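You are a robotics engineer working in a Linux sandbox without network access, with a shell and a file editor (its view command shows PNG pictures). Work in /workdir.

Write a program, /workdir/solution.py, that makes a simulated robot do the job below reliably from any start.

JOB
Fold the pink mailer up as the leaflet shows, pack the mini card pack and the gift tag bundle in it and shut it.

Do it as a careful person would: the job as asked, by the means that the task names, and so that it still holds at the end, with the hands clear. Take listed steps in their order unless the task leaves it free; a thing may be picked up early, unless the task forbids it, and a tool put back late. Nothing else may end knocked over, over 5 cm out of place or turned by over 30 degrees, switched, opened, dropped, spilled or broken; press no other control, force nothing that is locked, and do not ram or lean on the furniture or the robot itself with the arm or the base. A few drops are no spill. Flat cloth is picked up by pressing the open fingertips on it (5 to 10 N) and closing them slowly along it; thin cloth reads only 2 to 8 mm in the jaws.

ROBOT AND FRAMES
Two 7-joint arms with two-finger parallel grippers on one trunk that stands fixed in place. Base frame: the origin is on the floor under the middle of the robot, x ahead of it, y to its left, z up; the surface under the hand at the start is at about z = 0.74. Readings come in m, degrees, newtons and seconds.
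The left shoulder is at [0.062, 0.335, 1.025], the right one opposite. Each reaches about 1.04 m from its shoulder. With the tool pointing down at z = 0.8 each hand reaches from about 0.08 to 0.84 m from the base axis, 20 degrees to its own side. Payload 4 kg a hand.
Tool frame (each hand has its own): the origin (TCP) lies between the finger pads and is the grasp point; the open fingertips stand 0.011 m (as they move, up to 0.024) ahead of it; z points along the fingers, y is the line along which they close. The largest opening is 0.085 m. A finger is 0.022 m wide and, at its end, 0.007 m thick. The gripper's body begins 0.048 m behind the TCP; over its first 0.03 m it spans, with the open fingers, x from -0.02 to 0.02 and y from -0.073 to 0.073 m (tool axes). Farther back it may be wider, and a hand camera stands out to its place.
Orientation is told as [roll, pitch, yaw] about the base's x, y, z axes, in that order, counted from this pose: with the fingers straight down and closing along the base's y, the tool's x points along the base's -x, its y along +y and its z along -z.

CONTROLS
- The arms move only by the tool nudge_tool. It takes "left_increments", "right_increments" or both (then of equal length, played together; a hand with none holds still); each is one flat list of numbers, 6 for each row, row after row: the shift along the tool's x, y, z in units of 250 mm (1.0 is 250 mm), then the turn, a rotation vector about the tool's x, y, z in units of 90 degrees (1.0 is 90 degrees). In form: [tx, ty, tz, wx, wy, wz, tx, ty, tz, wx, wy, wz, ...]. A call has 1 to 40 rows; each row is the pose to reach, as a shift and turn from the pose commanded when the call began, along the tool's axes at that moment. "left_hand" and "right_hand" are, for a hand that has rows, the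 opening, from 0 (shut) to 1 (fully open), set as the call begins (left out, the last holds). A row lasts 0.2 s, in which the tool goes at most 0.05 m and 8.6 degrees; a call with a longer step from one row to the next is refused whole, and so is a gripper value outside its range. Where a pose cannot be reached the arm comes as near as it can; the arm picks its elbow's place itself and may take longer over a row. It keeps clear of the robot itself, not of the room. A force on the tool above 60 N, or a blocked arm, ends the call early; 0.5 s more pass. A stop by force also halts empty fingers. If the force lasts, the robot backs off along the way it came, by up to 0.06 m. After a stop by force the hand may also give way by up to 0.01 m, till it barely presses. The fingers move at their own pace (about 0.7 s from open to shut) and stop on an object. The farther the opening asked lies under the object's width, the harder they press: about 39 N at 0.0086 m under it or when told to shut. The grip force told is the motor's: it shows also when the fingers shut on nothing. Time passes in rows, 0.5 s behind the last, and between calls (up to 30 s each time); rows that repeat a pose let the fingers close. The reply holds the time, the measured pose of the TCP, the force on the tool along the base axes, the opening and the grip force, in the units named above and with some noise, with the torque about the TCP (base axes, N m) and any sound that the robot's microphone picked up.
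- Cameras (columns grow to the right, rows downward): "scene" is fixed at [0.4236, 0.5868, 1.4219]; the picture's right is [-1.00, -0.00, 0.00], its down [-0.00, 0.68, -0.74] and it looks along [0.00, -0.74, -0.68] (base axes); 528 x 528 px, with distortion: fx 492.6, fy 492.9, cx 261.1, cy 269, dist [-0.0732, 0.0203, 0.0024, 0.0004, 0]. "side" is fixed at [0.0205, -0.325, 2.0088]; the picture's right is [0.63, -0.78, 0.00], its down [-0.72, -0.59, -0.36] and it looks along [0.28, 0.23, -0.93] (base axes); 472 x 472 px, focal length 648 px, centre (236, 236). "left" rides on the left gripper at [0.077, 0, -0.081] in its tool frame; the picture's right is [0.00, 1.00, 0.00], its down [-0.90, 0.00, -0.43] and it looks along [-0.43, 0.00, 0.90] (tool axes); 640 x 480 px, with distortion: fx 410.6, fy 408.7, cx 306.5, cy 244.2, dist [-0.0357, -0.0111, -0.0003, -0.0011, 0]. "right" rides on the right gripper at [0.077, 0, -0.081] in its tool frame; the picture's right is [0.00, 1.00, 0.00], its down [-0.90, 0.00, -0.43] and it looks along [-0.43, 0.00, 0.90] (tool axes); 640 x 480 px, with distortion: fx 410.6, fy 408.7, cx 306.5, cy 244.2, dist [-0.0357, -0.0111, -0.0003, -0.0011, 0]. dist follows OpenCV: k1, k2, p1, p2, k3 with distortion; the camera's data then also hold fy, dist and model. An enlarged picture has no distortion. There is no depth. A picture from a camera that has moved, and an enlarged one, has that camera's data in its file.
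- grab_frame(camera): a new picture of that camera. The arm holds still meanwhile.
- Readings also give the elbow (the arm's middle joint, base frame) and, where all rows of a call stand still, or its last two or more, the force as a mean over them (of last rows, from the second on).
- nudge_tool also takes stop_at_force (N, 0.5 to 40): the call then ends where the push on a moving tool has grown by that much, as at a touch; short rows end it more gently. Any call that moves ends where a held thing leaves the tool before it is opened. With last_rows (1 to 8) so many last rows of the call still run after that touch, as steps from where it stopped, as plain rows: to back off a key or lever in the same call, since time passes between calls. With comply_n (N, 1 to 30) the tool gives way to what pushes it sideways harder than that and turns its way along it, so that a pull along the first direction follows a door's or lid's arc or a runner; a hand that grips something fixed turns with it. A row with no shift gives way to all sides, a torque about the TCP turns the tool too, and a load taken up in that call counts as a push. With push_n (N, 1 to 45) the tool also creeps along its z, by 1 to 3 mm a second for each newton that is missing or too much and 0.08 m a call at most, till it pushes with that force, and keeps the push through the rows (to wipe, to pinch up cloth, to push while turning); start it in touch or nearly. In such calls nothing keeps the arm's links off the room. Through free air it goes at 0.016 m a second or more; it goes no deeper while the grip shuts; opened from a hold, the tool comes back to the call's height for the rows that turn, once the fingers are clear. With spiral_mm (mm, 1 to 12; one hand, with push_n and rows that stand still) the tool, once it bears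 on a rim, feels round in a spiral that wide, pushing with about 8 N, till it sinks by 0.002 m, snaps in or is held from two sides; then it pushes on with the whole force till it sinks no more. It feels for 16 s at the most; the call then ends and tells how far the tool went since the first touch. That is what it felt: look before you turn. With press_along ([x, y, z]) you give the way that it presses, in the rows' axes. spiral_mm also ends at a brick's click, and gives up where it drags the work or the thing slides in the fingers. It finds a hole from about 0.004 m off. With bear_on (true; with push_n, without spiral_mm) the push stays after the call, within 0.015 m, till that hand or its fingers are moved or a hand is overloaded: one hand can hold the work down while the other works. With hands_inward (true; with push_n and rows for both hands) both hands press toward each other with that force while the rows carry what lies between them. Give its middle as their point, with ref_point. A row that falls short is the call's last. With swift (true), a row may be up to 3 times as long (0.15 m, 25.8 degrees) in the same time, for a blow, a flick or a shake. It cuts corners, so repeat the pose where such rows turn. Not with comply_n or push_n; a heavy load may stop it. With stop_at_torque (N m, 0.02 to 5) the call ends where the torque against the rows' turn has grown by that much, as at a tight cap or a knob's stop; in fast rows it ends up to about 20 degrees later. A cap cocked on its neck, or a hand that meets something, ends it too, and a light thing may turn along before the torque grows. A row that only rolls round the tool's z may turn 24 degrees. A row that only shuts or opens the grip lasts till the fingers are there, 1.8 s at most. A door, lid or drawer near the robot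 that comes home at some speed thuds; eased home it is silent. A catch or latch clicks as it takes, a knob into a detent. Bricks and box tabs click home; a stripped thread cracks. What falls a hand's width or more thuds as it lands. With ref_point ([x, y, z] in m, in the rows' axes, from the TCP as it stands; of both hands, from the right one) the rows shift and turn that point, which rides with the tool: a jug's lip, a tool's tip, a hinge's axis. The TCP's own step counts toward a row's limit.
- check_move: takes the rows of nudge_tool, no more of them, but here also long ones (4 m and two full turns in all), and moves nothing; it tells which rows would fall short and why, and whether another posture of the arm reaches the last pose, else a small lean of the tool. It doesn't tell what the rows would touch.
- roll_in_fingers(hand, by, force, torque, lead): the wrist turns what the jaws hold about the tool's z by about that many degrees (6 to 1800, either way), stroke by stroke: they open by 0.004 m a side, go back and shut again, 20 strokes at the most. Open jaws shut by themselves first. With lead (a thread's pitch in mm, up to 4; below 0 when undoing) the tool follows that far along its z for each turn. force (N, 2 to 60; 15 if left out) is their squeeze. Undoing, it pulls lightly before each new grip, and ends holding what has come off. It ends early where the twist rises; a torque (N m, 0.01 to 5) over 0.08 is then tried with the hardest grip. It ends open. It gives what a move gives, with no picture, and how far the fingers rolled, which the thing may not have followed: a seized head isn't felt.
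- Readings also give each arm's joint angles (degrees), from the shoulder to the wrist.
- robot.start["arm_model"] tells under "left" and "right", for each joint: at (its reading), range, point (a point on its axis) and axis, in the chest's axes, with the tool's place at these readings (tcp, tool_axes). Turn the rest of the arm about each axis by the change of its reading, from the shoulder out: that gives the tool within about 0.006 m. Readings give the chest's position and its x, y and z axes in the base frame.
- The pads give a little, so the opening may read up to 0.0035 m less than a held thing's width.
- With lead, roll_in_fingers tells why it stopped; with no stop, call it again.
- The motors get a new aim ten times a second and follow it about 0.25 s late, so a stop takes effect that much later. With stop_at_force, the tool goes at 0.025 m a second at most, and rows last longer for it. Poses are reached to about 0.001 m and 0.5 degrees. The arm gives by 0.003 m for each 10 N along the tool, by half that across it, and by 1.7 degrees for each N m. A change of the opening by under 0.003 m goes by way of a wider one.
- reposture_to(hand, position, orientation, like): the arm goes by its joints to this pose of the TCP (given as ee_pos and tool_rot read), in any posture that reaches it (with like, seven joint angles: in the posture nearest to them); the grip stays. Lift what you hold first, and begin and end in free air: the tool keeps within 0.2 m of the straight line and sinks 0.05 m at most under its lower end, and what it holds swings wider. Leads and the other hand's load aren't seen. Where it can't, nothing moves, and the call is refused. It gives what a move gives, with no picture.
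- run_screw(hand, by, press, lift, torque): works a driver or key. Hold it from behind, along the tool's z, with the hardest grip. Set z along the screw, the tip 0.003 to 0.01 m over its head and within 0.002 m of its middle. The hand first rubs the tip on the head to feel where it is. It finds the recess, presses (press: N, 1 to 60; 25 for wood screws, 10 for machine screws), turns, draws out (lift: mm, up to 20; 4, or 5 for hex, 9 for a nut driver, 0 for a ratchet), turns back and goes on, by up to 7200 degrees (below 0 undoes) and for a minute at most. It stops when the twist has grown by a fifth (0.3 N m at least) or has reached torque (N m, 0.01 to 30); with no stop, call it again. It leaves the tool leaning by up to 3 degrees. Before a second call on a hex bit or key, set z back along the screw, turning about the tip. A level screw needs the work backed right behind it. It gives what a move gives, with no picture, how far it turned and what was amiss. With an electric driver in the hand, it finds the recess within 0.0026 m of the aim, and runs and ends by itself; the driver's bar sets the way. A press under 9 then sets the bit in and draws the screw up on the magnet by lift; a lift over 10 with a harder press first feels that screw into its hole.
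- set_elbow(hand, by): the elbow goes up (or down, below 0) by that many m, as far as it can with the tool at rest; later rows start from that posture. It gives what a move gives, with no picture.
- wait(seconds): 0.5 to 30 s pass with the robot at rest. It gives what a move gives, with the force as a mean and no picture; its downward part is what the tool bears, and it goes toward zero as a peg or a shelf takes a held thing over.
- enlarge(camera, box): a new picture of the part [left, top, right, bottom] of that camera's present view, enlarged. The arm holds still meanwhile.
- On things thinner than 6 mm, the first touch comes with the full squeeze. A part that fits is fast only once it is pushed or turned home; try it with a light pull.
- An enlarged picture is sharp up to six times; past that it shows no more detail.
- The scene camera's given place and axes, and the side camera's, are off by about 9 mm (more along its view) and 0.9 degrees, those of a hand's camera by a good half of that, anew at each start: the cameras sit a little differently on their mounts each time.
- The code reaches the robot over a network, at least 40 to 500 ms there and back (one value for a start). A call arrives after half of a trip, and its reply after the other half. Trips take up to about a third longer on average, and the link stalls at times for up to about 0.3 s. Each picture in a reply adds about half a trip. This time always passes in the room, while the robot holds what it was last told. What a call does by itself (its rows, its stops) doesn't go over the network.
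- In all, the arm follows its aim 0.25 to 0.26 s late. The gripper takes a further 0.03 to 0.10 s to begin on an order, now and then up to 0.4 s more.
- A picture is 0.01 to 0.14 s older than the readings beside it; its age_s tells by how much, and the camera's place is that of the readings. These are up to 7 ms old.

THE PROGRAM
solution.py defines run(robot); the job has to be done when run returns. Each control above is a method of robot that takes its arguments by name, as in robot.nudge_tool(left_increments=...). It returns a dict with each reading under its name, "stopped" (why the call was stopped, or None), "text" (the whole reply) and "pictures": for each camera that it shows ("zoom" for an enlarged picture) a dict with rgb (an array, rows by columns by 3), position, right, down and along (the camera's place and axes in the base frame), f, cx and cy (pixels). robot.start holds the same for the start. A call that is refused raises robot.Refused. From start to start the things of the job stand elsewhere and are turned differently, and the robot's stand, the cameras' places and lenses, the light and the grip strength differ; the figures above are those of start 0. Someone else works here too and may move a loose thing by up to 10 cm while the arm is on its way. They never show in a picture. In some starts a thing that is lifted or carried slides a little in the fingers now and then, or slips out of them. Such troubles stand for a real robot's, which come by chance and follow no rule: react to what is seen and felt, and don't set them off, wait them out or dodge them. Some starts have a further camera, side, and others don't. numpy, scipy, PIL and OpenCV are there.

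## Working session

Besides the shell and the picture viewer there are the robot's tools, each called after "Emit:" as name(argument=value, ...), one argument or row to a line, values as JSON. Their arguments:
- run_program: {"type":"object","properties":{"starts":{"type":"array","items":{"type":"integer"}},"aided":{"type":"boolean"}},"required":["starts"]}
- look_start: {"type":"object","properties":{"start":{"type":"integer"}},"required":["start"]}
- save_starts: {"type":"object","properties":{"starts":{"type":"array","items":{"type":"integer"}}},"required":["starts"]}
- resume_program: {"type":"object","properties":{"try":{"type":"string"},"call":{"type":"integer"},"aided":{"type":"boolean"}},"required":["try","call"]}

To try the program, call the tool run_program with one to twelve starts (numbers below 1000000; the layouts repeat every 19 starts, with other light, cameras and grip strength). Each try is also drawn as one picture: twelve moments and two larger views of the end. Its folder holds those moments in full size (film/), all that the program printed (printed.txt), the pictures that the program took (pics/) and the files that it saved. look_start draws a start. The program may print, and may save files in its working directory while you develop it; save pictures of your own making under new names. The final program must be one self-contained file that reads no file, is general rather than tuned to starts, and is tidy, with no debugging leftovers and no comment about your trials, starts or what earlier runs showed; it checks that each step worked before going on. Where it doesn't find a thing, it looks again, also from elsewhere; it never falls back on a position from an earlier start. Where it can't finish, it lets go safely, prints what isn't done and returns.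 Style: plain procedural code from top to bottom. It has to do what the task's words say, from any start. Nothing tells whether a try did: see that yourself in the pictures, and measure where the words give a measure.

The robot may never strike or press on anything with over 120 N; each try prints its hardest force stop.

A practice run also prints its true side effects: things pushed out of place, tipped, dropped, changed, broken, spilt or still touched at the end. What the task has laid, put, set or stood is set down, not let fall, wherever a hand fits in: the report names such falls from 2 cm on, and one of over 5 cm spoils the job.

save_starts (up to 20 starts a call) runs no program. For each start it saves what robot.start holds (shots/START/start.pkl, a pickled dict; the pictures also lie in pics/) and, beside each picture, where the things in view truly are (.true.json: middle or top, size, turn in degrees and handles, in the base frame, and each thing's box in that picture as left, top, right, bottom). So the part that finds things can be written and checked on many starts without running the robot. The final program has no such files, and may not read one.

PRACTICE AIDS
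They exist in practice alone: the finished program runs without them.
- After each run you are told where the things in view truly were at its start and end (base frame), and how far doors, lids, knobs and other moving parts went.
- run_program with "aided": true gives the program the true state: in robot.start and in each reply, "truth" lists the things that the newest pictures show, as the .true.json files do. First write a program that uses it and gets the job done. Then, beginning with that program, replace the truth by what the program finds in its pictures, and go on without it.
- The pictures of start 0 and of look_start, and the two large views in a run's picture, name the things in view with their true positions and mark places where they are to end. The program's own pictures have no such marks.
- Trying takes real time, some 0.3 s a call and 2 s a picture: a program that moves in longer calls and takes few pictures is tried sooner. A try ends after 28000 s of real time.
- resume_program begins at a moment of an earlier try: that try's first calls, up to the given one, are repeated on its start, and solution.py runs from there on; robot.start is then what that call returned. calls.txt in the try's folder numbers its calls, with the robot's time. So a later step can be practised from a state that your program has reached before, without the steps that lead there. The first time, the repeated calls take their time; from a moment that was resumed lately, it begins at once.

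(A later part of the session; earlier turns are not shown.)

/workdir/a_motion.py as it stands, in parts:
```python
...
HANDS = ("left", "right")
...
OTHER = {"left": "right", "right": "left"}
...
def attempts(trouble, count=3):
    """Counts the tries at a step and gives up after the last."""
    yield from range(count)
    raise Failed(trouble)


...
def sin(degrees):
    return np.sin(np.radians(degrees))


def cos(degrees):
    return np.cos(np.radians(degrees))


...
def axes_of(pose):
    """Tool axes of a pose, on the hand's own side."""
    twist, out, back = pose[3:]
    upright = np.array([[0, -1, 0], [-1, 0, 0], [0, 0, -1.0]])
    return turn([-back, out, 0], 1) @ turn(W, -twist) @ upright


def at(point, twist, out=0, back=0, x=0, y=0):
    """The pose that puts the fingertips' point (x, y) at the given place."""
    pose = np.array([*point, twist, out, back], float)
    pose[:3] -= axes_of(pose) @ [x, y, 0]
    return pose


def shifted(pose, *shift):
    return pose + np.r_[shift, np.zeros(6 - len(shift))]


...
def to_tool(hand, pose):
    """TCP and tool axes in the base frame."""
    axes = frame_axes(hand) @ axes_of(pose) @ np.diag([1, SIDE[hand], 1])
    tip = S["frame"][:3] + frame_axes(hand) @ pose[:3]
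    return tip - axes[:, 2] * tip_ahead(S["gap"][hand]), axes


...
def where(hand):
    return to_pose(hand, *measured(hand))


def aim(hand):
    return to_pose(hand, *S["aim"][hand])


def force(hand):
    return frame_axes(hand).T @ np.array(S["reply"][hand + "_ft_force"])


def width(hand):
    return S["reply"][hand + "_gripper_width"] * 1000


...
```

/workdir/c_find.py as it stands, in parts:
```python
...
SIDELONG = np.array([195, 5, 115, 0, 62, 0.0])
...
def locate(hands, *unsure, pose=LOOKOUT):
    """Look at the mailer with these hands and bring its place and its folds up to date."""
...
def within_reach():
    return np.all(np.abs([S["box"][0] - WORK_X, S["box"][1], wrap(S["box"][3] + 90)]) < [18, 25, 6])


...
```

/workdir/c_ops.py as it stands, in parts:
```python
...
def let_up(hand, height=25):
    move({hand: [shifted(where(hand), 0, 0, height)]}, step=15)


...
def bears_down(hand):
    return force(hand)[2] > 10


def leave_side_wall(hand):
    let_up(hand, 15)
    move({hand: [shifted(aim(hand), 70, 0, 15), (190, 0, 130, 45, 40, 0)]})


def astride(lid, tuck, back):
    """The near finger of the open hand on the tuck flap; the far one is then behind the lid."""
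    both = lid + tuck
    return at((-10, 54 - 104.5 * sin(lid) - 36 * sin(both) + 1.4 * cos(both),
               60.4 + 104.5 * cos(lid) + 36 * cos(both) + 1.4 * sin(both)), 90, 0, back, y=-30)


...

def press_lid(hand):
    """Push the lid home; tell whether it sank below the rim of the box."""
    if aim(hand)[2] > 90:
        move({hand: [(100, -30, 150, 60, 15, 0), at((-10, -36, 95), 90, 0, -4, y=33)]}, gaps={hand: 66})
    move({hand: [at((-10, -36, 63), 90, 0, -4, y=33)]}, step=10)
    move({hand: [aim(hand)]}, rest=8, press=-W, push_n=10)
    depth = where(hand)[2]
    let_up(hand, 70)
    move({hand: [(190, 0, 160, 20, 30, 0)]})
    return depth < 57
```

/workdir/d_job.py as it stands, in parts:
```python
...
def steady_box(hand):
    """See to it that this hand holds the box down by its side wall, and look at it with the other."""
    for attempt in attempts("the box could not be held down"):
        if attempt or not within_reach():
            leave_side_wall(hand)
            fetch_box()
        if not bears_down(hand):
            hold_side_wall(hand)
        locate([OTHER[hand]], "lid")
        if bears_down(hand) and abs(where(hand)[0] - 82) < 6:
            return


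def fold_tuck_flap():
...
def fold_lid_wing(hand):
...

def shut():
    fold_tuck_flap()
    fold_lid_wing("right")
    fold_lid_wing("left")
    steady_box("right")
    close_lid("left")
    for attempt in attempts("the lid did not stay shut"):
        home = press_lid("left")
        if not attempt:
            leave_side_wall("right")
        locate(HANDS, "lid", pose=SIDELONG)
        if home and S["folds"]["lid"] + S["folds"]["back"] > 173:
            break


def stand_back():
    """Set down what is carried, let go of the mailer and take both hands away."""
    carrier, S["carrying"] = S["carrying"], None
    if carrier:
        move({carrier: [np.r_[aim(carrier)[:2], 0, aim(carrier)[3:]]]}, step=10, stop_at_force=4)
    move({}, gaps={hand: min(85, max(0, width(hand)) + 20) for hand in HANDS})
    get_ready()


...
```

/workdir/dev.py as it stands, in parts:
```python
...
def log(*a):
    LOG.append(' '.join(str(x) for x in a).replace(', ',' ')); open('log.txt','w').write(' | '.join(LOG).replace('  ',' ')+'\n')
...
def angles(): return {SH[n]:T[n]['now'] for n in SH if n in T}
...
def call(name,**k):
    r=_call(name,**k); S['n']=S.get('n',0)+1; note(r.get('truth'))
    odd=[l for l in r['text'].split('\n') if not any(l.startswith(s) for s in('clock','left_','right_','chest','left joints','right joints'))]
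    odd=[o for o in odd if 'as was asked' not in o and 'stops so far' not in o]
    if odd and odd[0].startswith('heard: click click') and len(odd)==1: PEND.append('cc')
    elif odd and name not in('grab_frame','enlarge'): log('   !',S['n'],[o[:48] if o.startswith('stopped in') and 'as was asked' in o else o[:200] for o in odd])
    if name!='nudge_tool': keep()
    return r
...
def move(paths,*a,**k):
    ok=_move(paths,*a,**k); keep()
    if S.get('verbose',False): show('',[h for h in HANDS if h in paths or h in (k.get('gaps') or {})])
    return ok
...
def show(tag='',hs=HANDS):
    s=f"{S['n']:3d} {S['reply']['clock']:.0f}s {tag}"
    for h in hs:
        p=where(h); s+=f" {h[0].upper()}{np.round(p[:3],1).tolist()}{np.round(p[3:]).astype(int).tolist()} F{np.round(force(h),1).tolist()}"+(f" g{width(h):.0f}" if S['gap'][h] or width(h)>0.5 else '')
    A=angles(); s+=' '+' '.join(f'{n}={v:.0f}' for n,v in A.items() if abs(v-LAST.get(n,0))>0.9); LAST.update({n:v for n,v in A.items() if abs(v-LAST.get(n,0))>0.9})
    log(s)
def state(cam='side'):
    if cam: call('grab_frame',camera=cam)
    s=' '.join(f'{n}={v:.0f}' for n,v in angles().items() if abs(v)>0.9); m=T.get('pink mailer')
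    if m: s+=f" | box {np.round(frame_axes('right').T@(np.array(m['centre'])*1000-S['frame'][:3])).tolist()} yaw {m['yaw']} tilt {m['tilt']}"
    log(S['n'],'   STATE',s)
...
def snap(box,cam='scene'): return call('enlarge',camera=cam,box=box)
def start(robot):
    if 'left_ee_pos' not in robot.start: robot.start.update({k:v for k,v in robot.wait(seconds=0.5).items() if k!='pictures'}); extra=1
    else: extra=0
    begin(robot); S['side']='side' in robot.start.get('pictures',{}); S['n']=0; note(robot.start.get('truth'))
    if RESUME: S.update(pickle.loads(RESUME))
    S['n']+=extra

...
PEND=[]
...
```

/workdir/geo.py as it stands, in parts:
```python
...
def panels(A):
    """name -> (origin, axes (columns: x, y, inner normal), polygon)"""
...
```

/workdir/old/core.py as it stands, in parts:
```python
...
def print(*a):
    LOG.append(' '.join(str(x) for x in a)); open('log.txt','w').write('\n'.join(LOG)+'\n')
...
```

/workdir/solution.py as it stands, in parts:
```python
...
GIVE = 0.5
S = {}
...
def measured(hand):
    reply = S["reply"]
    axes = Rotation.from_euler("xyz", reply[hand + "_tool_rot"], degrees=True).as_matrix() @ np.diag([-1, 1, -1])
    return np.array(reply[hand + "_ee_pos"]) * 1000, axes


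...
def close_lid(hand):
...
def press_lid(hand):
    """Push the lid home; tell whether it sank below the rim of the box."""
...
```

View /workdir/v/a.png

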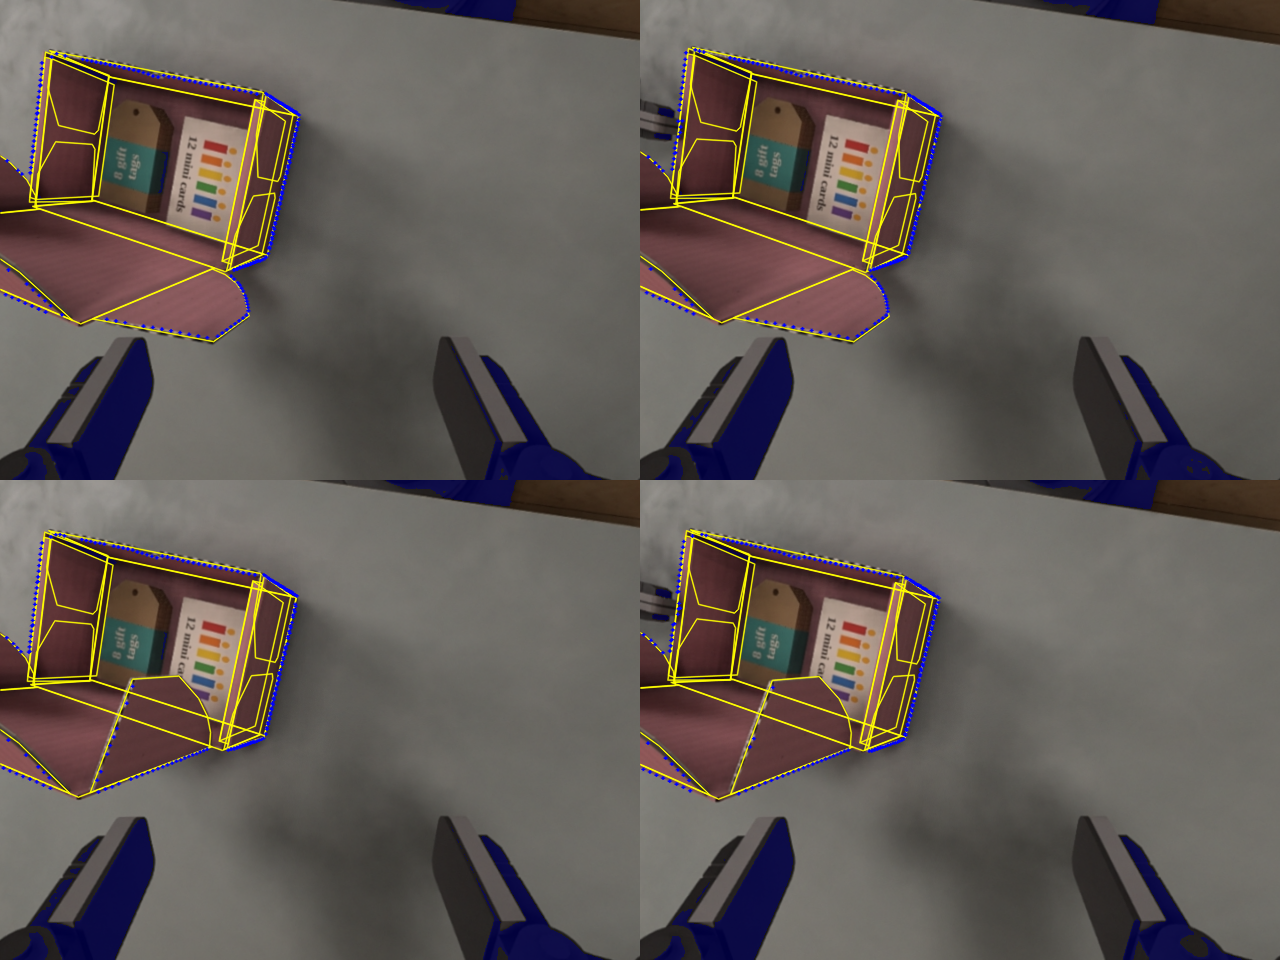

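```bash
cd /workdir; cat > e.py <<'E'
def run(robot):
    start(robot); S['verbose']=True; S['gap']['right']=0
    tcp,axes=measured('right'); S['aim']['right']=tcp-GIVE*np.array(S['reply']['right_ft_force']),axes; S['loaded'].add('right')
    show(); state('left')
    try:
        close_lid('left'); show(); state('scene'); press_lid('left'); show(); state('scene')
    except (Failed,robot.Refused) as e: log(*PEND,'FAILED',e); state('scene')
E
python3 - <<'E'
import glob,pickle
res=open('/workdir/rs.pkl','rb').read()
src=''.join(open(f).read() for f in sorted(glob.glob('/workdir/[a-d]_*.py')))
open('/workdir/solution.py','w').write('RESUME=%r\n'%res+src+open('/workdir/dev.py').read()+open('/workdir/e.py').read())
E
cat lg
```

```text
#!/bin/bash
date +%T; cd /workdir; for d in $(ls -d runs/* | tail -${1:-1}); do echo $d; cat $d/log.txt; done
```

Emit:
resume_program(
  try="070_start211",
  call=339,
  aided=true,
)

```text
start 211: the program ran to its end; ended at 635 s after 11 calls; force stops 0; side effects: card mailer right roll is still touched; picture: runs/071_start211/film.png
truly, at the start (base frame, m): pink mailer middle [0.487, 0.086, 0.741], turned -74.0 degrees; mini card pack middle [0.656, 0.43, 0.749], turned 143.0 degrees; pink mailer inside top [0.491, 0.087, 0.743], turned -74.0 degrees; gift tag bundle middle [0.491, -0.33, 0.749], turned -11.0 degrees; pink mailer right inner wall middle [0.539, -0.089, 0.741], turned to 0.0 degrees (shut 90.0, open 0.0); pink mailer right wall top middle [0.53, -0.059, 0.741], turned to 0.0 degrees (shut 90.0, open 0.0); pink mailer right outer wall middle [0.52, -0.027, 0.741], turned to -0.0 degrees (shut 90.0, open 0.0); pink mailer left inner wall middle [0.436, 0.262, 0.741], turned to 0.0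 degrees (shut 90.0, open 0.0); pink mailer left back ear middle [0.536, 0.214, 0.741], turned to 0.0 degrees (shut 90.0, open 0.0); pink mailer left wall top middle [0.445, 0.231, 0.741], turned to 0.0 degrees (shut 90.0, open 0.0); pink mailer right front ear middle [0.439, -0.041, 0.741], turned to -0.0 degrees (shut 90.0, open 0.0); pink mailer right back ear middle [0.597, 0.005, 0.741], turned to 0.0 degrees (shut 90.0, open 0.0); pink mailer left lid wing middle [0.619, 0.228, 0.741], turned to 0.0 degrees (shut 90.0, open 0.0); pink mailer left outer wall middle [0.454, 0.199, 0.741], turned to -0.0 degrees (shut 90.0, open 0.0); pink mailer right lid wing middle [0.674, 0.038, 0.741], turned to 0.0 degrees (shut 90.0, open 0.0); pink mailer front wall middle [0.407, 0.063, 0.741], turned to 0.0 degrees (shut 90.0, open 0.0)
truly, at the end (base frame, m): pink mailer middle [0.467, 0.0, 0.741], turned -89.0 degrees; mini card pack middle [0.475, 0.033, 0.752], turned 1.0 degrees; pink mailer inside top [0.471, 0.0, 0.743], turned -89.0 degrees; gift tag bundle middle [0.472, -0.039, 0.752], turned -180.0 degrees; pink mailer right wall top middle [0.468, -0.085, 0.8], turned to 94.2 degrees (shut 90.0, open 0.0); pink mailer right outer wall middle [0.468, -0.088, 0.771], turned to 90.4 degrees (shut 90.0, open 0.0); pink mailer right lid wing middle [0.469, -0.077, 0.777], turned to 90.1 degrees (shut 90.0, open 0.0); pink mailer right inner wall middle [0.468, -0.082, 0.771], turned to 86.1 degrees (shut 90.0, open 0.0); pink mailer right front ear middle [0.437, -0.086, 0.771], turned to 90.0 degrees (shut 90.0, open 0.0); pink mailer right back ear middle [0.498, -0.085, 0.769], turned to 90.0 degrees (shut 90.0, open 0.0); pink mailer lid middle [0.468,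 0.0, 0.798], turned to 91.2 degrees (shut 90.0, open 0.0); pink mailer tuck flap middle [0.416, -0.001, 0.77], turned to 88.3 degrees (shut 90.0, open 0.0); pink mailer back wall middle [0.521, 0.0, 0.771], turned to 91.3 degrees (shut 90.0, open 0.0); pink mailer front wall middle [0.412, -0.001, 0.771], turned to 87.2 degrees (shut 90.0, open 0.0); pink mailer left wall top middle [0.466, 0.085, 0.8], turned to 92.4 degrees (shut 90.0, open 0.0); pink mailer left outer wall middle [0.466, 0.088, 0.771], turned to 89.5 degrees (shut 90.0, open 0.0)
truly, parts that move: pink mailer right inner wall turns from 90 (shut) to 0 (open) degrees: 0 at the start, 0 to 109.3 on the way, 86.1 at the end; pink mailer right wall top turns from 90 (shut) to 0 (open) degrees: 0 at the start, 0 to 96.6 on the way, 94.2 at the end; pink mailer right outer wall turns from 90 (shut) to 0 (open) degrees: -0 at the start, -0.1 to 90.4 on the way, 90.4 at the end; pink mailer left inner wall turns from 90 (shut) to 0 (open) degrees: 0 at the start, 0 to 110.2 on the way, 86.6 at the end; pink mailer left back ear turns from 90 (shut) to 0 (open) degrees: 0 at the start, -37.3 to 171.4 on the way, 89.4 at the end; pink mailer left wall top turns from 90 (shut) to 0 (open) degrees: 0 at the start, -0.7 to 97.5 on the way, 92.4 at the end; pink mailer right front ear turns from 90 (shut) to 0 (open) degrees: -0 at the start, -54.5 to 172 on the way, 90 at the end; pink mailer right back ear turns from 90 (shut) to 0 (open) degrees: 0 at the start, -37.3 to 172 on the way, 90 at the end
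```

```bash
cd /workdir; cat runs/071*/log.txt | tr '|' '\n'
```

```text
339 616s L[175.4 33.4 184.6][12 22 14] F[-0.2 -0.2 -0.1] g85 R[81.6 -0.1 72.0][89 83 1] F[2.0 2.4 33.7] F=87 B=88 lid=-1 tuck=50 Lt=93 Lw=90 Rfe=90 Rbe=90 Ro=90 Rt=94 Ri=86 Rw=90 
 340  STATE F=87 B=88 lid=-1 tuck=50 Lt=93 Lw=90 Rfe=90 Rbe=90 Ro=90 Rt=94 Ri=86 Rw=90 
 box [1.0 -0.0 1.0] yaw -89.0 tilt 0 
 341 620s L[-11.5 54.7 187.7][90 0 24] F[0.3 0.0 0.4] g59 
 342 623s L[-11.7 -18.1 73.7][90 0 -11] F[-1.3 -1.9 3.1] g60 B=89 lid=68 tuck=104 
 343 625s L[-11.8 -16.1 72.2][90 0 -5] F[1.3 -4.1 8.5] g62 lid=72 
 344 627s L[-11.8 -61.4 65.9][90 0 -4] F[0.3 -0.6 -0.9] g66 lid=84 tuck=95 Lfe=90 
 344 627s L[-11.8 -61.4 65.9][90 0 -4] F[0.3 -0.6 -0.9] g66 R[81.5 -0.2 72.0][89 83 1] F[2.6 1.1 34.8] 
 345  STATE F=87 lid=84 tuck=95 Lfe=90 Lt=92 Lw=90 Rfe=90 Rbe=90 Ro=90 Rt=94 Ri=86 Rw=90 
 box [1.0 -0.0 1.0] yaw -89.0 tilt 0 
 346 628s L[-12.0 -66.3 60.6][90 0 -4] F[-0.8 0.9 2.0] g66 lid=87 tuck=92 
 347 631s L[-11.6 -64.7 53.5][90 0 -5] F[1.2 0.2 9.0] g68 lid=91 tuck=88 
 348 633s L[-9.9 -66.6 123.1][90 0 -4] F[-0.6 -0.6 0.0] g66 B=91 
 349 635s L[187.5 2.0 160.7][20 30 0] F[0.5 -0.8 0.0] g66 Lo=90 
 clli.l press_lid@349 True 
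 349 635s L[187.5 2.0 160.7][20 30 0] F[0.5 -0.8 0.0] g66 R[81.5 -0.2 72.0][89 83 1] F[2.3 0.9 34.1] 
 350  STATE F=87 B=91 lid=91 tuck=88 Lo=90 Lt=92 Rfe=90 Rbe=90 Ro=90 Rt=94 Ri=86 Rw=90 
 box [1.0 -0.0 1.0] yaw -89.0 tilt 0
```

```bash
cd /workdir; cat > e.py <<'E'
def run(robot):
    print(robot.start['text'][-700:])
    start(robot); S['gap']['left']=59; S['gap']['right']=0
    show(); state('scene'); snap([200,200,400,400]); state('side')
E
cat > mkr <<'E'
#!/usr/bin/env python3
import glob,pickle
res=open('/workdir/rs.pkl','rb').read()
src=''.join(open(f).read() for f in sorted(glob.glob('/workdir/[a-d]_*.py')))
open('/workdir/solution.py','w').write('RESUME=%r\n'%res+src+open('/workdir/dev.py').read()+open('/workdir/e.py').read())
E
chmod +x mkr; ./mkr
```

```text
(no output)
```

Emit:
resume_program(
  try="070_start211",
  call=342,
  aided=true,
)

```text
start 211: the program ran to its end; ended at 626 s after 3 calls; force stops 0; side effects: card mailer lid is still touched; card mailer flap is still touched; card mailer right roll is still touched; picture: runs/072_start211/film.png
truly, at the start (base frame, m): pink mailer middle [0.487, 0.086, 0.741], turned -74.0 degrees; mini card pack middle [0.656, 0.43, 0.749], turned 143.0 degrees; pink mailer inside top [0.491, 0.087, 0.743], turned -74.0 degrees; gift tag bundle middle [0.491, -0.33, 0.749], turned -11.0 degrees; pink mailer right inner wall middle [0.539, -0.089, 0.741], turned to 0.0 degrees (shut 90.0, open 0.0); pink mailer right wall top middle [0.53, -0.059, 0.741], turned to 0.0 degrees (shut 90.0, open 0.0); pink mailer right outer wall middle [0.52, -0.027, 0.741], turned to -0.0 degrees (shut 90.0, open 0.0); pink mailer left inner wall middle [0.436, 0.262, 0.741], turned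 to 0.0 degrees (shut 90.0, open 0.0); pink mailer left back ear middle [0.536, 0.214, 0.741], turned to 0.0 degrees (shut 90.0, open 0.0); pink mailer left wall top middle [0.445, 0.231, 0.741], turned to 0.0 degrees (shut 90.0, open 0.0); pink mailer right front ear middle [0.439, -0.041, 0.741], turned to -0.0 degrees (shut 90.0, open 0.0); pink mailer right back ear middle [0.597, 0.005, 0.741], turned to 0.0 degrees (shut 90.0, open 0.0); pink mailer left lid wing middle [0.619, 0.228, 0.741], turned to 0.0 degrees (shut 90.0, open 0.0); pink mailer left outer wall middle [0.454, 0.199, 0.741], turned to -0.0 degrees (shut 90.0, open 0.0); pink mailer right lid wing middle [0.674, 0.038, 0.741], turned to 0.0 degrees (shut 90.0, open 0.0); pink mailer front wall middle [0.407, 0.063, 0.741], turned to 0.0 degrees (shut 90.0, open 0.0)
truly, at the end (base frame, m): pink mailer middle [0.467, 0.0, 0.741], turned -89.0 degrees; mini card pack middle [0.474, 0.033, 0.752], turned 1.0 degrees; pink mailer inside top [0.471, 0.0, 0.743], turned -89.0 degrees; gift tag bundle middle [0.472, -0.039, 0.752], turned -180.0 degrees; pink mailer right wall top middle [0.468, -0.085, 0.8], turned to 94.1 degrees (shut 90.0, open 0.0); pink mailer tuck flap middle [0.442, -0.001, 0.868], turned to 99.9 degrees (shut 90.0, open 0.0); pink mailer right lid wing middle [0.473, -0.077, 0.831], turned to 90.1 degrees (shut 90.0, open 0.0); pink mailer lid middle [0.49, 0.0, 0.843], turned to 33.7 degrees (shut 90.0, open 0.0); pink mailer right outer wall middle [0.468, -0.089, 0.771], turned to 90.4 degrees (shut 90.0, open 0.0); pink mailer right inner wall middle [0.468, -0.082, 0.771], turned to 86.1 degrees (shut 90.0, open 0.0); pink mailer right front ear middle [0.437, -0.086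, 0.771], turned to 90.0 degrees (shut 90.0, open 0.0); pink mailer right back ear middle [0.498, -0.085, 0.769], turned to 90.1 degrees (shut 90.0, open 0.0); pink mailer left lid wing middle [0.471, 0.076, 0.831], turned to 90.5 degrees (shut 90.0, open 0.0); pink mailer front wall middle [0.412, -0.001, 0.771], turned to 87.2 degrees (shut 90.0, open 0.0); pink mailer back wall middle [0.521, 0.0, 0.771], turned to 91.3 degrees (shut 90.0, open 0.0); pink mailer left wall top middle [0.466, 0.085, 0.8], turned to 92.5 degrees (shut 90.0, open 0.0)
truly, parts that move: pink mailer right inner wall turns from 90 (shut) to 0 (open) degrees: 0 at the start, 0 to 86.1 on the way, 86.1 at the end; pink mailer right wall top turns from 90 (shut) to 0 (open) degrees: 0 at the start, 0 to 94.1 on the way, 94.1 at the end; pink mailer right outer wall turns from 90 (shut) to 0 (open) degrees: -0 at the start, -0 to 90.4 on the way, 90.4 at the end; pink mailer left inner wall turns from 90 (shut) to 0 (open) degrees: 0 at the start, 0 to 0 on the way, 0 at the end; pink mailer left back ear turns from 90 (shut) to 0 (open) degrees: 0 at the start, 0 to 0 on the way, 0 at the end; pink mailer left wall top turns from 90 (shut) to 0 (open) degrees: 0 at the start, 0 to 92.7 on the way, 92.5 at the end; pink mailer right front ear turns from 90 (shut) to 0 (open) degrees: -0 at the start, -0 to 90.1 on the way, 90 at the end; pink mailer right back ear turns from 90 (shut) to 0 (open) degrees: 0 at the start, 0 to 90.1 on the way, 90.1 at the end
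left_ft_force: [4.3, 6.7, 30.9]
left_torque: [0.07, -1.95, -0.16]
left_gripper_width: 0.0707
left_finger_force: 26.7
left_joint angles: [22.2, 42.3, -35.0, 93.6, 38.8, 50.2, 15.3]
left_elbow: [0.3217, 0.2289, 1.338]
right_ee_pos: [0.4684, -0.1046, 0.8152]
right_tool_rot: [4.2, 83.0, -84.6]
right_ft_force: [2.0, -2.7, 33.4]
right_torque: [0.68, -0.03, -0.05]
right_gripper_width: 0.0002
right_finger_force: 17.0
right_joint angles: [-43.5, 86.8, -48.6, 103.5, -36.5, 42.9, 147.3]
right_elbow: [0.3575, -0.6238, 1.0539]
left joints allow a turn about the tool's z of: [180.0, -270.0]
chest position: [-0.0011, 0.0, 1.0248]
chest axes: [[1.0, 0.0, 0.0009], [0.0, 1.0, -0.0002], [-0.0009, 0.0002, 1.0]]
```

```bash
cd /workdir; cat runs/072*/log.txt | tr '|' '\n'; ls runs/072*/pics | tail -8
```

```text
339 625s L[-9.9 -6.6 88.6][90 0 -9] F[6.6 4.4 30.9] g71 R[81.5 -0.4 72.3][89 83 1] F[2.7 2.0 33.4] F=87 B=91 lid=34 tuck=100 Lt=92 Lw=90 Rfe=90 Rbe=90 Ro=90 Rt=94 Ri=86 Rw=90 
 340  STATE F=87 B=91 lid=34 tuck=100 Lt=92 Lw=90 Rfe=90 Rbe=90 Ro=90 Rt=94 Ri=86 Rw=90 
 box [1.0 -0.0 1.0] yaw -89.0 tilt 0 
 342  STATE F=87 B=91 lid=34 tuck=100 Lt=92 Lw=90 Rfe=90 Rbe=90 Ro=90 Rt=94 Ri=86 Rw=90 
 box [1.0 -0.0 1.0] yaw -89.0 tilt 0
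391_scene.json
391_scene.png
392_zoom.json
392_zoom.png
393_side.json
393_side.png
```

```bash
cd /workdir; cat > e.py <<'E'
def run(robot):
    print(robot.start['text'][:400])
    start(robot); S['gap']['left']=59; S['gap']['right']=0
    snap([270,250,400,380]); call('enlarge',camera='side',box=[170,130,330,290]); state('left'); state('right')
E
./mkr; python3 -c "
from PIL import Image
d='runs/072_start211/pics/'
im=Image.new('RGB',(1500,500))
for i,f in enumerate(['391_scene','392_zoom','393_side']): im.paste(Image.open(d+f+'.png').resize((500,500)),(i*500,0))
im.save('v/a.png')"; head -5 runs/072*/printed.txt
```

```text
left_ft_force: [4.3, 6.7, 30.9]
left_torque: [0.07, -1.95, -0.16]
left_gripper_width: 0.0707
left_finger_force: 26.7
left_joint angles: [22.2, 42.3, -35.0, 93.6, 38.8, 50.2, 15.3]
```

View /workdir/v/a.png

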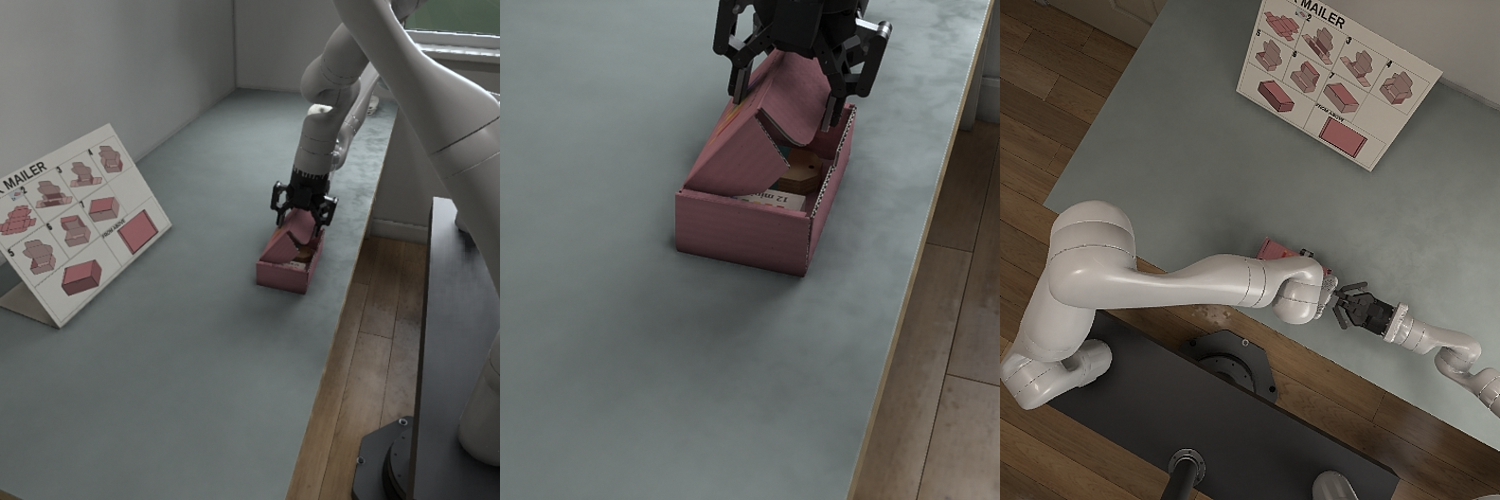

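Emit:
resume_program(
  try="070_start211",
  call=341,
  aided=true,
)

```text
start 211: the program ran to its end; ended at 625 s after 4 calls; force stops 0; side effects: card mailer lid is still touched; card mailer flap is still touched; card mailer right roll is still touched; picture: runs/073_start211/film.png
truly, at the start (base frame, m): pink mailer middle [0.487, 0.086, 0.741], turned -74.0 degrees; mini card pack middle [0.656, 0.43, 0.749], turned 143.0 degrees; pink mailer inside top [0.491, 0.087, 0.743], turned -74.0 degrees; gift tag bundle middle [0.491, -0.33, 0.749], turned -11.0 degrees; pink mailer right inner wall middle [0.539, -0.089, 0.741], turned to 0.0 degrees (shut 90.0, open 0.0); pink mailer right wall top middle [0.53, -0.059, 0.741], turned to 0.0 degrees (shut 90.0, open 0.0); pink mailer right outer wall middle [0.52, -0.027, 0.741], turned to -0.0 degrees (shut 90.0, open 0.0); pink mailer left inner wall middle [0.436, 0.262, 0.741], turned to 0.0 degrees (shut 90.0, open 0.0); pink mailer left back ear middle [0.536, 0.214, 0.741], turned to 0.0 degrees (shut 90.0, open 0.0); pink mailer left wall top middle [0.445, 0.231, 0.741], turned to 0.0 degrees (shut 90.0, open 0.0); pink mailer right front ear middle [0.439, -0.041, 0.741], turned to -0.0 degrees (shut 90.0, open 0.0); pink mailer right back ear middle [0.597, 0.005, 0.741], turned to 0.0 degrees (shut 90.0, open 0.0); pink mailer left lid wing middle [0.619, 0.228, 0.741], turned to 0.0 degrees (shut 90.0, open 0.0); pink mailer left outer wall middle [0.454, 0.199, 0.741], turned to -0.0 degrees (shut 90.0, open 0.0); pink mailer right lid wing middle [0.674, 0.038, 0.741], turned to 0.0 degrees (shut 90.0, open 0.0); pink mailer front wall middle [0.407, 0.063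, 0.741], turned to 0.0 degrees (shut 90.0, open 0.0)
truly, at the end (base frame, m): pink mailer middle [0.467, 0.0, 0.741], turned -89.0 degrees; mini card pack middle [0.474, 0.033, 0.752], turned 1.0 degrees; pink mailer inside top [0.471, 0.0, 0.743], turned -89.0 degrees; gift tag bundle middle [0.472, -0.039, 0.752], turned -180.0 degrees; pink mailer right wall top middle [0.468, -0.085, 0.8], turned to 94.1 degrees (shut 90.0, open 0.0); pink mailer tuck flap middle [0.438, -0.001, 0.864], turned to 99.2 degrees (shut 90.0, open 0.0); pink mailer right lid wing middle [0.471, -0.077, 0.829], turned to 90.1 degrees (shut 90.0, open 0.0); pink mailer lid middle [0.488, 0.0, 0.842], turned to 36.7 degrees (shut 90.0, open 0.0); pink mailer right outer wall middle [0.468, -0.089, 0.771], turned to 90.4 degrees (shut 90.0, open 0.0); pink mailer right inner wall middle [0.468, -0.082, 0.771], turned to 86.1 degrees (shut 90.0, open 0.0); pink mailer right front ear middle [0.437, -0.086, 0.771], turned to 90.0 degrees (shut 90.0, open 0.0); pink mailer front wall middle [0.412, -0.001, 0.771], turned to 87.2 degrees (shut 90.0, open 0.0); pink mailer left lid wing middle [0.469, 0.076, 0.829], turned to 90.5 degrees (shut 90.0, open 0.0); pink mailer back wall middle [0.521, 0.0, 0.771], turned to 91.3 degrees (shut 90.0, open 0.0); pink mailer left wall top middle [0.466, 0.085, 0.8], turned to 92.5 degrees (shut 90.0, open 0.0); pink mailer left inner wall middle [0.466, 0.081, 0.771], turned to 86.8 degrees (shut 90.0, open 0.0)
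truly, parts that move: pink mailer right inner wall turns from 90 (shut) to 0 (open) degrees: 0 at the start, 0 to 86.1 on the way, 86.1 at the end; pink mailer right wall top turns from 90 (shut) to 0 (open) degrees: 0 at the start, 0 to 94.1 on the way, 94.1 at the end; pink mailer right outer wall turns from 90 (shut) to 0 (open) degrees: -0 at the start, -0 to 90.4 on the way, 90.4 at the end; pink mailer left inner wall turns from 90 (shut) to 0 (open) degrees: 0 at the start, 0 to 86.8 on the way, 86.8 at the end; pink mailer left back ear turns from 90 (shut) to 0 (open) degrees: 0 at the start, 0 to 0 on the way, 0 at the end; pink mailer left wall top turns from 90 (shut) to 0 (open) degrees: 0 at the start, 0 to 92.7 on the way, 92.5 at the end; pink mailer right front ear turns from 90 (shut) to 0 (open) degrees: -0 at the start, -0 to 90.1 on the way, 90 at the end; pink mailer right back ear turns from 90 (shut) to 0 (open) degrees: 0 at the start, 0 to 90.1 on the way, 90.1 at the end
clock: 624.2
left_ee_pos: [0.4539, -0.009, 0.8463]
left_tool_rot: [-14.7, 0.3, 91.3]
left_ft_force: [5.5, 3.3, 21.7]
left_torque: [0.24, -1.49, 0.34]
left_gripper_width: 0.0683
left_finger_force: 23.3
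left_joint angles: [27.5, 39.3, -30.2, 99.2, 44.9, 44.8, 6.0]
left_elbow: [0.2967, 0.2129, 1.352]
right_ee_pos: [0.4685, -0.1046, 0.8152]
right_tool_rot: [4.0, 83.0, -84.8]
right_ft_force: [1.9, -2.5
```

```bash
cd /workdir; cat runs/073*/log.txt | tr '|' '\n'; python3 -c "
from PIL import Image
import glob
fs=sorted(glob.glob('runs/073*/pics/*.png'))[-4:]
im=Image.new('RGB',(1280,1000))
for i,f in enumerate(fs): im.paste(Image.open(f).resize((640,500)),(i%2*640,i//2*500))
im.save('v/a.png')"
```

```text
342  STATE F=87 B=91 lid=37 tuck=99 Lt=92 Li=87 Lw=90 Rfe=90 Ro=90 Rt=94 Ri=86 Rw=90 
 box [1.0 -0.0 1.0] yaw -89.0 tilt 0 
 343  STATE F=87 B=91 lid=37 tuck=99 Lt=92 Li=87 Lw=90 Rfe=90 Ro=90 Rt=94 Ri=86 Rw=90 
 box [1.0 -0.0 1.0] yaw -89.0 tilt 0
```

View /workdir/v/a.png

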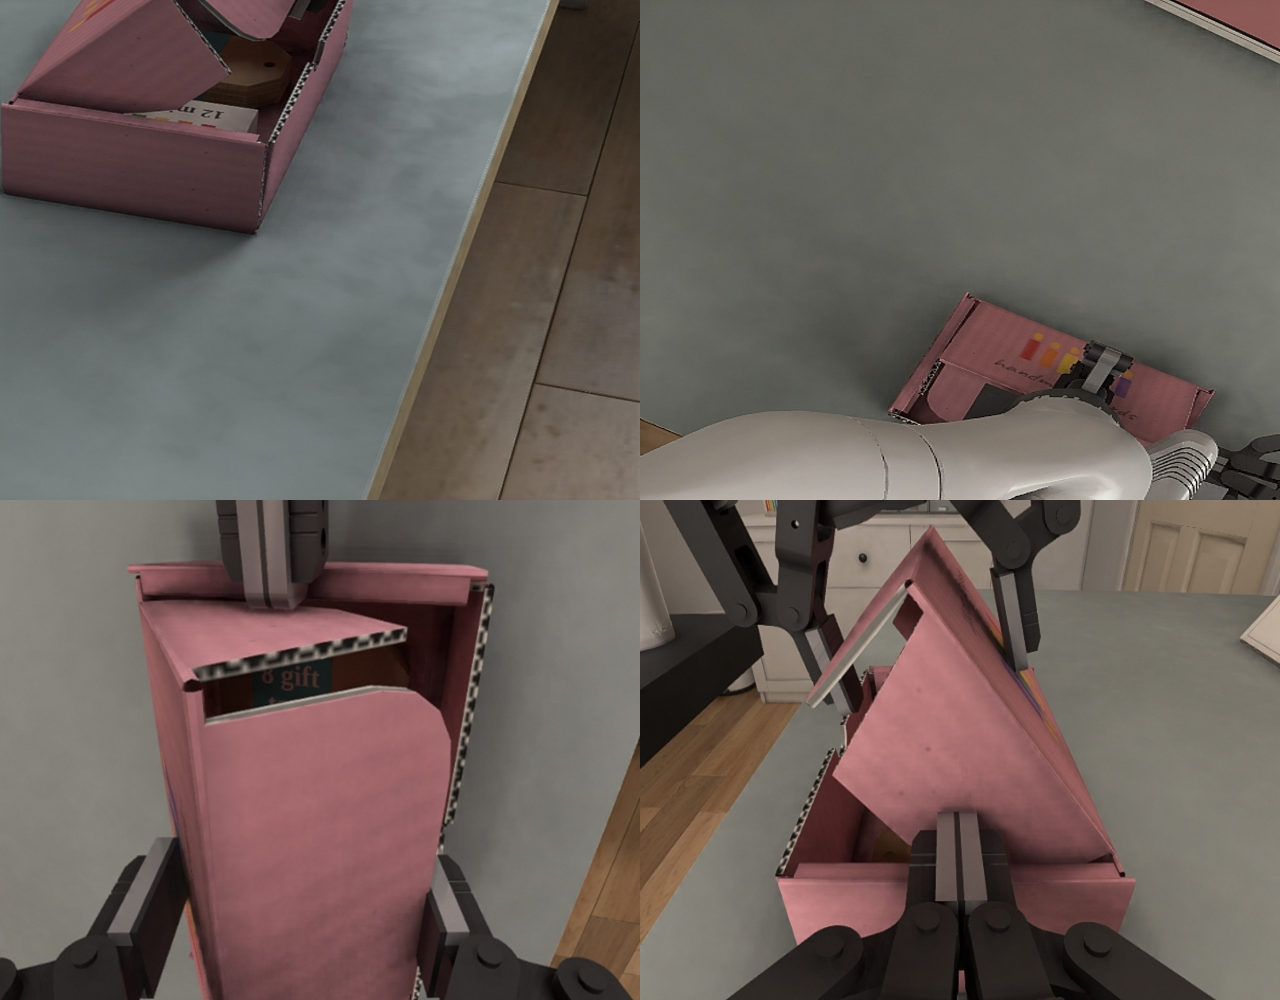

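```bash
cd /workdir; cat > e.py <<'E'
def run(robot):
    start(robot); S['gap']['left']=59; S['gap']['right']=0; S['verbose']=False
    rows=((0, 52, 24), (0, 85, 24), (10, 100, 24), (20, 105, 26), (30, 106, 25), (45, 108, 10), (60, 108, -5), (66, 108, -11))
    path=[astride(*r) for r in rows]
    S['aim']['left']=to_tool('left',shifted(path[0],0,0,10)); show()
    fine=path[:3]+[a+(b-a)*t for a,b in zip(path[2:],path[3:]) for t in (0.5,1)]
    for p in fine[:11]:
        move({'left':[p]},step=12); A=angles(); B,l,t=A['B'],A['lid'],A['tuck']
        th=B+l-90; ap=np.array([54+59*cos(B)-104.5*sin(th),1.4+59*sin(B)+104.5*cos(th)])
        w=where('left'); tip=(w[:3]+axes_of(w)@[0,width('left')/2*(-1 if (axes_of(w)[1,1]>0) else 1),0])[1:]
        d=np.array([-sin(th+t),cos(th+t)]); n=np.array([cos(th+t),sin(th+t)])
        show(f"B{B} l{l} t{t} along {(tip-ap)@d:.0f} off {(tip-ap)@n:.1f} lag {np.round((w-p)[[1,2,5]],1).tolist()} RF{force('right').round(1).tolist()}",['left'])
E
./mkr
```

```text
(no output)
```

Emit:
resume_program(
  try="070_start211",
  call=340,
  aided=true,
)

```text
start 211: the program ran to its end; ended at 630 s after 11 calls; force stops 0; side effects: card mailer lid is still touched; card mailer flap is still touched; card mailer right roll is still touched; picture: runs/074_start211/film.png
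truly, at the start (base frame, m): pink mailer middle [0.487, 0.086, 0.741], turned -74.0 degrees; mini card pack middle [0.656, 0.43, 0.749], turned 143.0 degrees; pink mailer inside top [0.491, 0.087, 0.743], turned -74.0 degrees; gift tag bundle middle [0.491, -0.33, 0.749], turned -11.0 degrees; pink mailer right inner wall middle [0.539, -0.089, 0.741], turned to 0.0 degrees (shut 90.0, open 0.0); pink mailer right wall top middle [0.53, -0.059, 0.741], turned to 0.0 degrees (shut 90.0, open 0.0); pink mailer right outer wall middle [0.52, -0.027, 0.741], turned to -0.0 degrees (shut 90.0, open 0.0); pink mailer left inner wall middle [0.436, 0.262, 0.741], turned to 0.0 degrees (shut 90.0, open 0.0); pink mailer left back ear middle [0.536, 0.214, 0.741], turned to 0.0 degrees (shut 90.0, open 0.0); pink mailer left wall top middle [0.445, 0.231, 0.741], turned to 0.0 degrees (shut 90.0, open 0.0); pink mailer right front ear middle [0.439, -0.041, 0.741], turned to -0.0 degrees (shut 90.0, open 0.0); pink mailer right back ear middle [0.597, 0.005, 0.741], turned to 0.0 degrees (shut 90.0, open 0.0); pink mailer left lid wing middle [0.619, 0.228, 0.741], turned to 0.0 degrees (shut 90.0, open 0.0); pink mailer left outer wall middle [0.454, 0.199, 0.741], turned to -0.0 degrees (shut 90.0, open 0.0); pink mailer right lid wing middle [0.674, 0.038, 0.741], turned to 0.0 degrees (shut 90.0, open 0.0); pink mailer front wall middle [0.407, 0.063, 0.741], turned to 0.0 degrees (shut 90.0, open 0.0)
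truly, at the end (base frame, m): pink mailer middle [0.467, 0.0, 0.741], turned -89.0 degrees; mini card pack middle [0.474, 0.033, 0.752], turned 1.0 degrees; pink mailer inside top [0.471, 0.0, 0.743], turned -89.0 degrees; gift tag bundle middle [0.472, -0.039, 0.752], turned -180.0 degrees; pink mailer right wall top middle [0.468, -0.085, 0.8], turned to 94.2 degrees (shut 90.0, open 0.0); pink mailer tuck flap middle [0.445, -0.001, 0.873], turned to 98.1 degrees (shut 90.0, open 0.0); pink mailer right lid wing middle [0.474, -0.077, 0.834], turned to 90.1 degrees (shut 90.0, open 0.0); pink mailer lid middle [0.492, 0.0, 0.845], turned to 30.5 degrees (shut 90.0, open 0.0); pink mailer right outer wall middle [0.468, -0.088, 0.771], turned to 90.4 degrees (shut 90.0, open 0.0); pink mailer right inner wall middle [0.468, -0.082, 0.771], turned to 86.1 degrees (shut 90.0, open 0.0); pink mailer right front ear middle [0.437, -0.086, 0.771], turned to 90.0 degrees (shut 90.0, open 0.0); pink mailer right back ear middle [0.498, -0.085, 0.769], turned to 90.1 degrees (shut 90.0, open 0.0); pink mailer left lid wing middle [0.472, 0.076, 0.834], turned to 90.5 degrees (shut 90.0, open 0.0); pink mailer front wall middle [0.412, -0.001, 0.771], turned to 87.2 degrees (shut 90.0, open 0.0); pink mailer back wall middle [0.52, 0.0, 0.771], turned to 91.3 degrees (shut 90.0, open 0.0); pink mailer left wall top middle [0.466, 0.085, 0.8], turned to 92.6 degrees (shut 90.0, open 0.0)
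truly, parts that move: pink mailer right inner wall turns from 90 (shut) to 0 (open) degrees: 0 at the start, 0 to 86.1 on the way, 86.1 at the end; pink mailer right wall top turns from 90 (shut) to 0 (open) degrees: 0 at the start, 0 to 94.2 on the way, 94.2 at the end; pink mailer right outer wall turns from 90 (shut) to 0 (open) degrees: -0 at the start, -0 to 90.4 on the way, 90.4 at the end; pink mailer left inner wall turns from 90 (shut) to 0 (open) degrees: 0 at the start, 0 to 0 on the way, 0 at the end; pink mailer left back ear turns from 90 (shut) to 0 (open) degrees: 0 at the start, 0 to 0 on the way, 0 at the end; pink mailer left wall top turns from 90 (shut) to 0 (open) degrees: 0 at the start, 0 to 92.7 on the way, 92.6 at the end; pink mailer right front ear turns from 90 (shut) to 0 (open) degrees: -0 at the start, -0 to 90.1 on the way, 90 at the end; pink mailer right back ear turns from 90 (shut) to 0 (open) degrees: 0 at the start, 0 to 90.1 on the way, 90.1 at the end
```

```bash
cd /workdir; cat runs/074*/log.txt | tr '|' '\n'
```

```text
339 621s L[-10.0 53.3 186.4][90 0 24] F[-1.0 -0.8 2.2] g59 R[81.5 -0.3 72.3][89 83 1] F[2.6 2.0 33.6] F=87 B=88 lid=-3 tuck=53 Lt=93 Lw=90 Rfe=90 Rbe=90 Ro=90 Rt=94 Ri=86 Rw=90 
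 340 622s B87.7 l-6.7 t69.3 along 53 off -2.0 lag [-0.9 -0.2 -0.0] RF[1.9 1.3 34.4] L[-9.6 53.0 175.8][90 0 24] F[-1.2 -0.7 1.2] g59 lid=-7 tuck=69 
 341 623s B87.2 l-6.2 t74.8 along 53 off -17.7 lag [-0.8 -0.3 0.1] RF[2.0 1.2 34.8] L[-9.2 44.9 156.9][90 0 24] F[0.3 -1.2 1.0] g59 tuck=75 
 342 624s B87.2 l0.1 t73.3 along 54 off -25.4 lag [3.0 6.1 -1.2] RF[1.4 2.1 34.4] L[-10.0 32.0 146.3][90 0 23] F[0.5 3.5 10.0] g64 lid=0 tuck=73 
 343 624s B88.4 l0.4 t75.8 along 56 off -25.6 lag [5.5 9.2 -2.1] RF[2.1 1.1 34.1] L[-10.1 27.5 142.3][90 0 23] F[0.3 4.1 14.3] g66 tuck=76 
 344 625s B91.3 l-2.0 t79.9 along 58 off -25.8 lag [7.8 11.2 -2.7] RF[1.9 1.2 33.6] L[-10.0 22.7 137.1][90 0 23] F[-0.4 8.0 17.0] g68 B=91 lid=-2 tuck=80 
 345 626s B91.3 l-0.4 t84.1 along 61 off -25.5 lag [11.0 12.3 -3.4] RF[2.2 1.1 33.7] L[-10.0 19.9 132.0][90 1 22] F[2.4 9.2 19.0] g68 lid=-0 tuck=84 
 346 627s B91.3 l2.2 t85.0 along 62 off -25.5 lag [13.4 15.2 -4.3] RF[2.0 1.6 33.6] L[-10.1 16.4 128.5][90 1 21] F[1.3 11.5 23.7] g70 lid=2 tuck=85 
 347 628s B91.3 l8.2 t91.3 along 65 off -24.5 lag [12.6 13.6 -3.8] RF[1.1 -0.1 34.1] L[-10.1 10.1 119.1][90 1 14] F[3.0 10.2 20.3] g69 lid=8 tuck=91 
 348 629s B91.3 l15.7 t94.2 along 66 off -23.5 lag [11.6 13.4 -4.0] RF[1.8 0.9 34.4] L[-10.1 3.6 111.1][90 0 6] F[2.6 11.3 20.3] g69 lid=16 tuck=94 
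 349 630s B91.3 l22.3 t96.7 along 67 off -22.2 lag [10.5 15.0 -3.4] RF[2.7 1.5 34.4] L[-10.1 -1.2 104.0][90 0 -1] F[3.0 8.4 21.1] g68 lid=22 tuck=97 
 350 630s B91.3 l30.6 t98.1 along 67 off -21.8 lag [9.5 14.0 -3.7] RF[2.6 1.6 34.4] L[-10.3 -6.0 94.4][91 0 -9] F[3.2 6.2 20.3] g69 lid=31 tuck=98
```

```bash
cd /workdir; mkdir -p old/v4; cp [a-d]_*.py old/v4/; python3 - <<'E'
s=open('c_ops.py').read()
i=s.index('def astride('); j=s.index('def press_lid(')
s=s[:i]+'''def astride(lid, tuck, radius):
    """The near finger of the open hand on the tuck flap; the far one is then behind the lid."""
    both, back = lid + tuck, np.interp(lid, (10, 20, 30, 66), (24, 26, 25, -11))
    return at((-10, 54 - 104.5 * sin(lid) - radius * sin(both) + 1.4 * cos(both),
               60.4 + 104.5 * cos(lid) + radius * cos(both) + 1.4 * sin(both)), 90, 0, back, y=-30)


def lead_lid(hand):
    """Lead the lid down till its tuck flap is behind the front wall; tell whether it went without binding."""
    _, v, w = panels(np.zeros(4), S["folds"])["tuck"][0]
    first = min(np.degrees(np.arctan2(54 - v, w - 60.4)), 56)
    path = [astride(lid, np.interp(lid, (0, 10, 20, 45), (85, 100, 105, 108)), np.interp(lid - first, (0, 24), (31, 36)))
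            for lid in (first, 10, 20, 30, 45, 60, 66) if lid >= first]
    start = [astride(first, tuck, 29) for tuck in np.arange(min(S["folds"]["tuck"], 60), 85, 25)]
    move({hand: [np.array([150, -10, 215, 30, 30, 0]), shifted(start[0], 50, -10, 32, 0, 0, -12), shifted(start[0], 0, 0, 14)]},
         gaps={hand: 59})
    if move({hand: start + path}, step=12) and width(hand) < 65:
        move({hand: [at((-10, -47, 66.5), 90, 0, -4, y=-30)]}, step=5)
        return True
    move({}, gaps={hand: 85})
    let_up(hand, 110)
    move({hand: [(170, -10, 215, 30, 30, 0)]})
    return False


def close_lid(hand):
    """Let go of the tuck flap and push the lid down with the far finger."""
    if not bears_down(OTHER[hand]):
        move({OTHER[hand]: [aim(OTHER[hand])]}, rest=7, press=-W, push_n=36, comply_n=2)
    move({hand: [at((-10, -10, 70.5), 90, 0, -4, y=33), at((-10, -30, 68), 90, 0, -4, y=33)]}, gaps={hand: 66}, step=10)
    S["folds"].update(lid=90, tuck=90)


'''+s[j:]
open('c_ops.py','w').write(s)
s=open('d_job.py').read()
i=s.index('def shut('); j=s.index('def stand_back(')
s=s[:i]+'''def lid_angle():
    return S["folds"]["back"] + S["folds"]["lid"] - 90


def shut():
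    fold_tuck_flap()
    fold_lid_wing("right")
    fold_lid_wing("left")
    S["locked"] += ["left wing", "right wing"]
    for attempt in attempts("the lid did not stay shut", 4):
        steady_box("right")
        if lid_angle() < 72 and lead_lid("left"):
            close_lid("left")
        home = lid_angle() >= 72 and press_lid("left")
        leave_side_wall("right")
        locate(HANDS, "lid", "tuck", pose=SIDELONG)
        if home and lid_angle() > 83:
            break


'''+s[j:]
s=s.replace('''        if attempt or not within_reach():
            leave_side_wall(hand)''','''        if attempt or not within_reach():
            leave_side_wall(hand)''')
open('d_job.py','w').write(s)
E
grep -n "S\[\"locked\"\]" *_*.py | grep -v "^t\|^off" | cut -c1-170
```

```text
b_vision.py:171:        pale_cut = (name.endswith(("ear", "wing", "tuck", "front")) and name not in S["locked"]) & (rim > 2.5) & (points[:, 0] > 3)
b_vision.py:186:    free = [name for name in folds if name not in S["locked"]]
d_job.py:86:    S["locked"] += [hand + " front ear", hand + " back ear", hand + " top"]
d_job.py:93:    S["locked"] += [hand + " outer", hand + " inner"]
d_job.py:269:    S["locked"] += ["left wing", "right wing"]
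```

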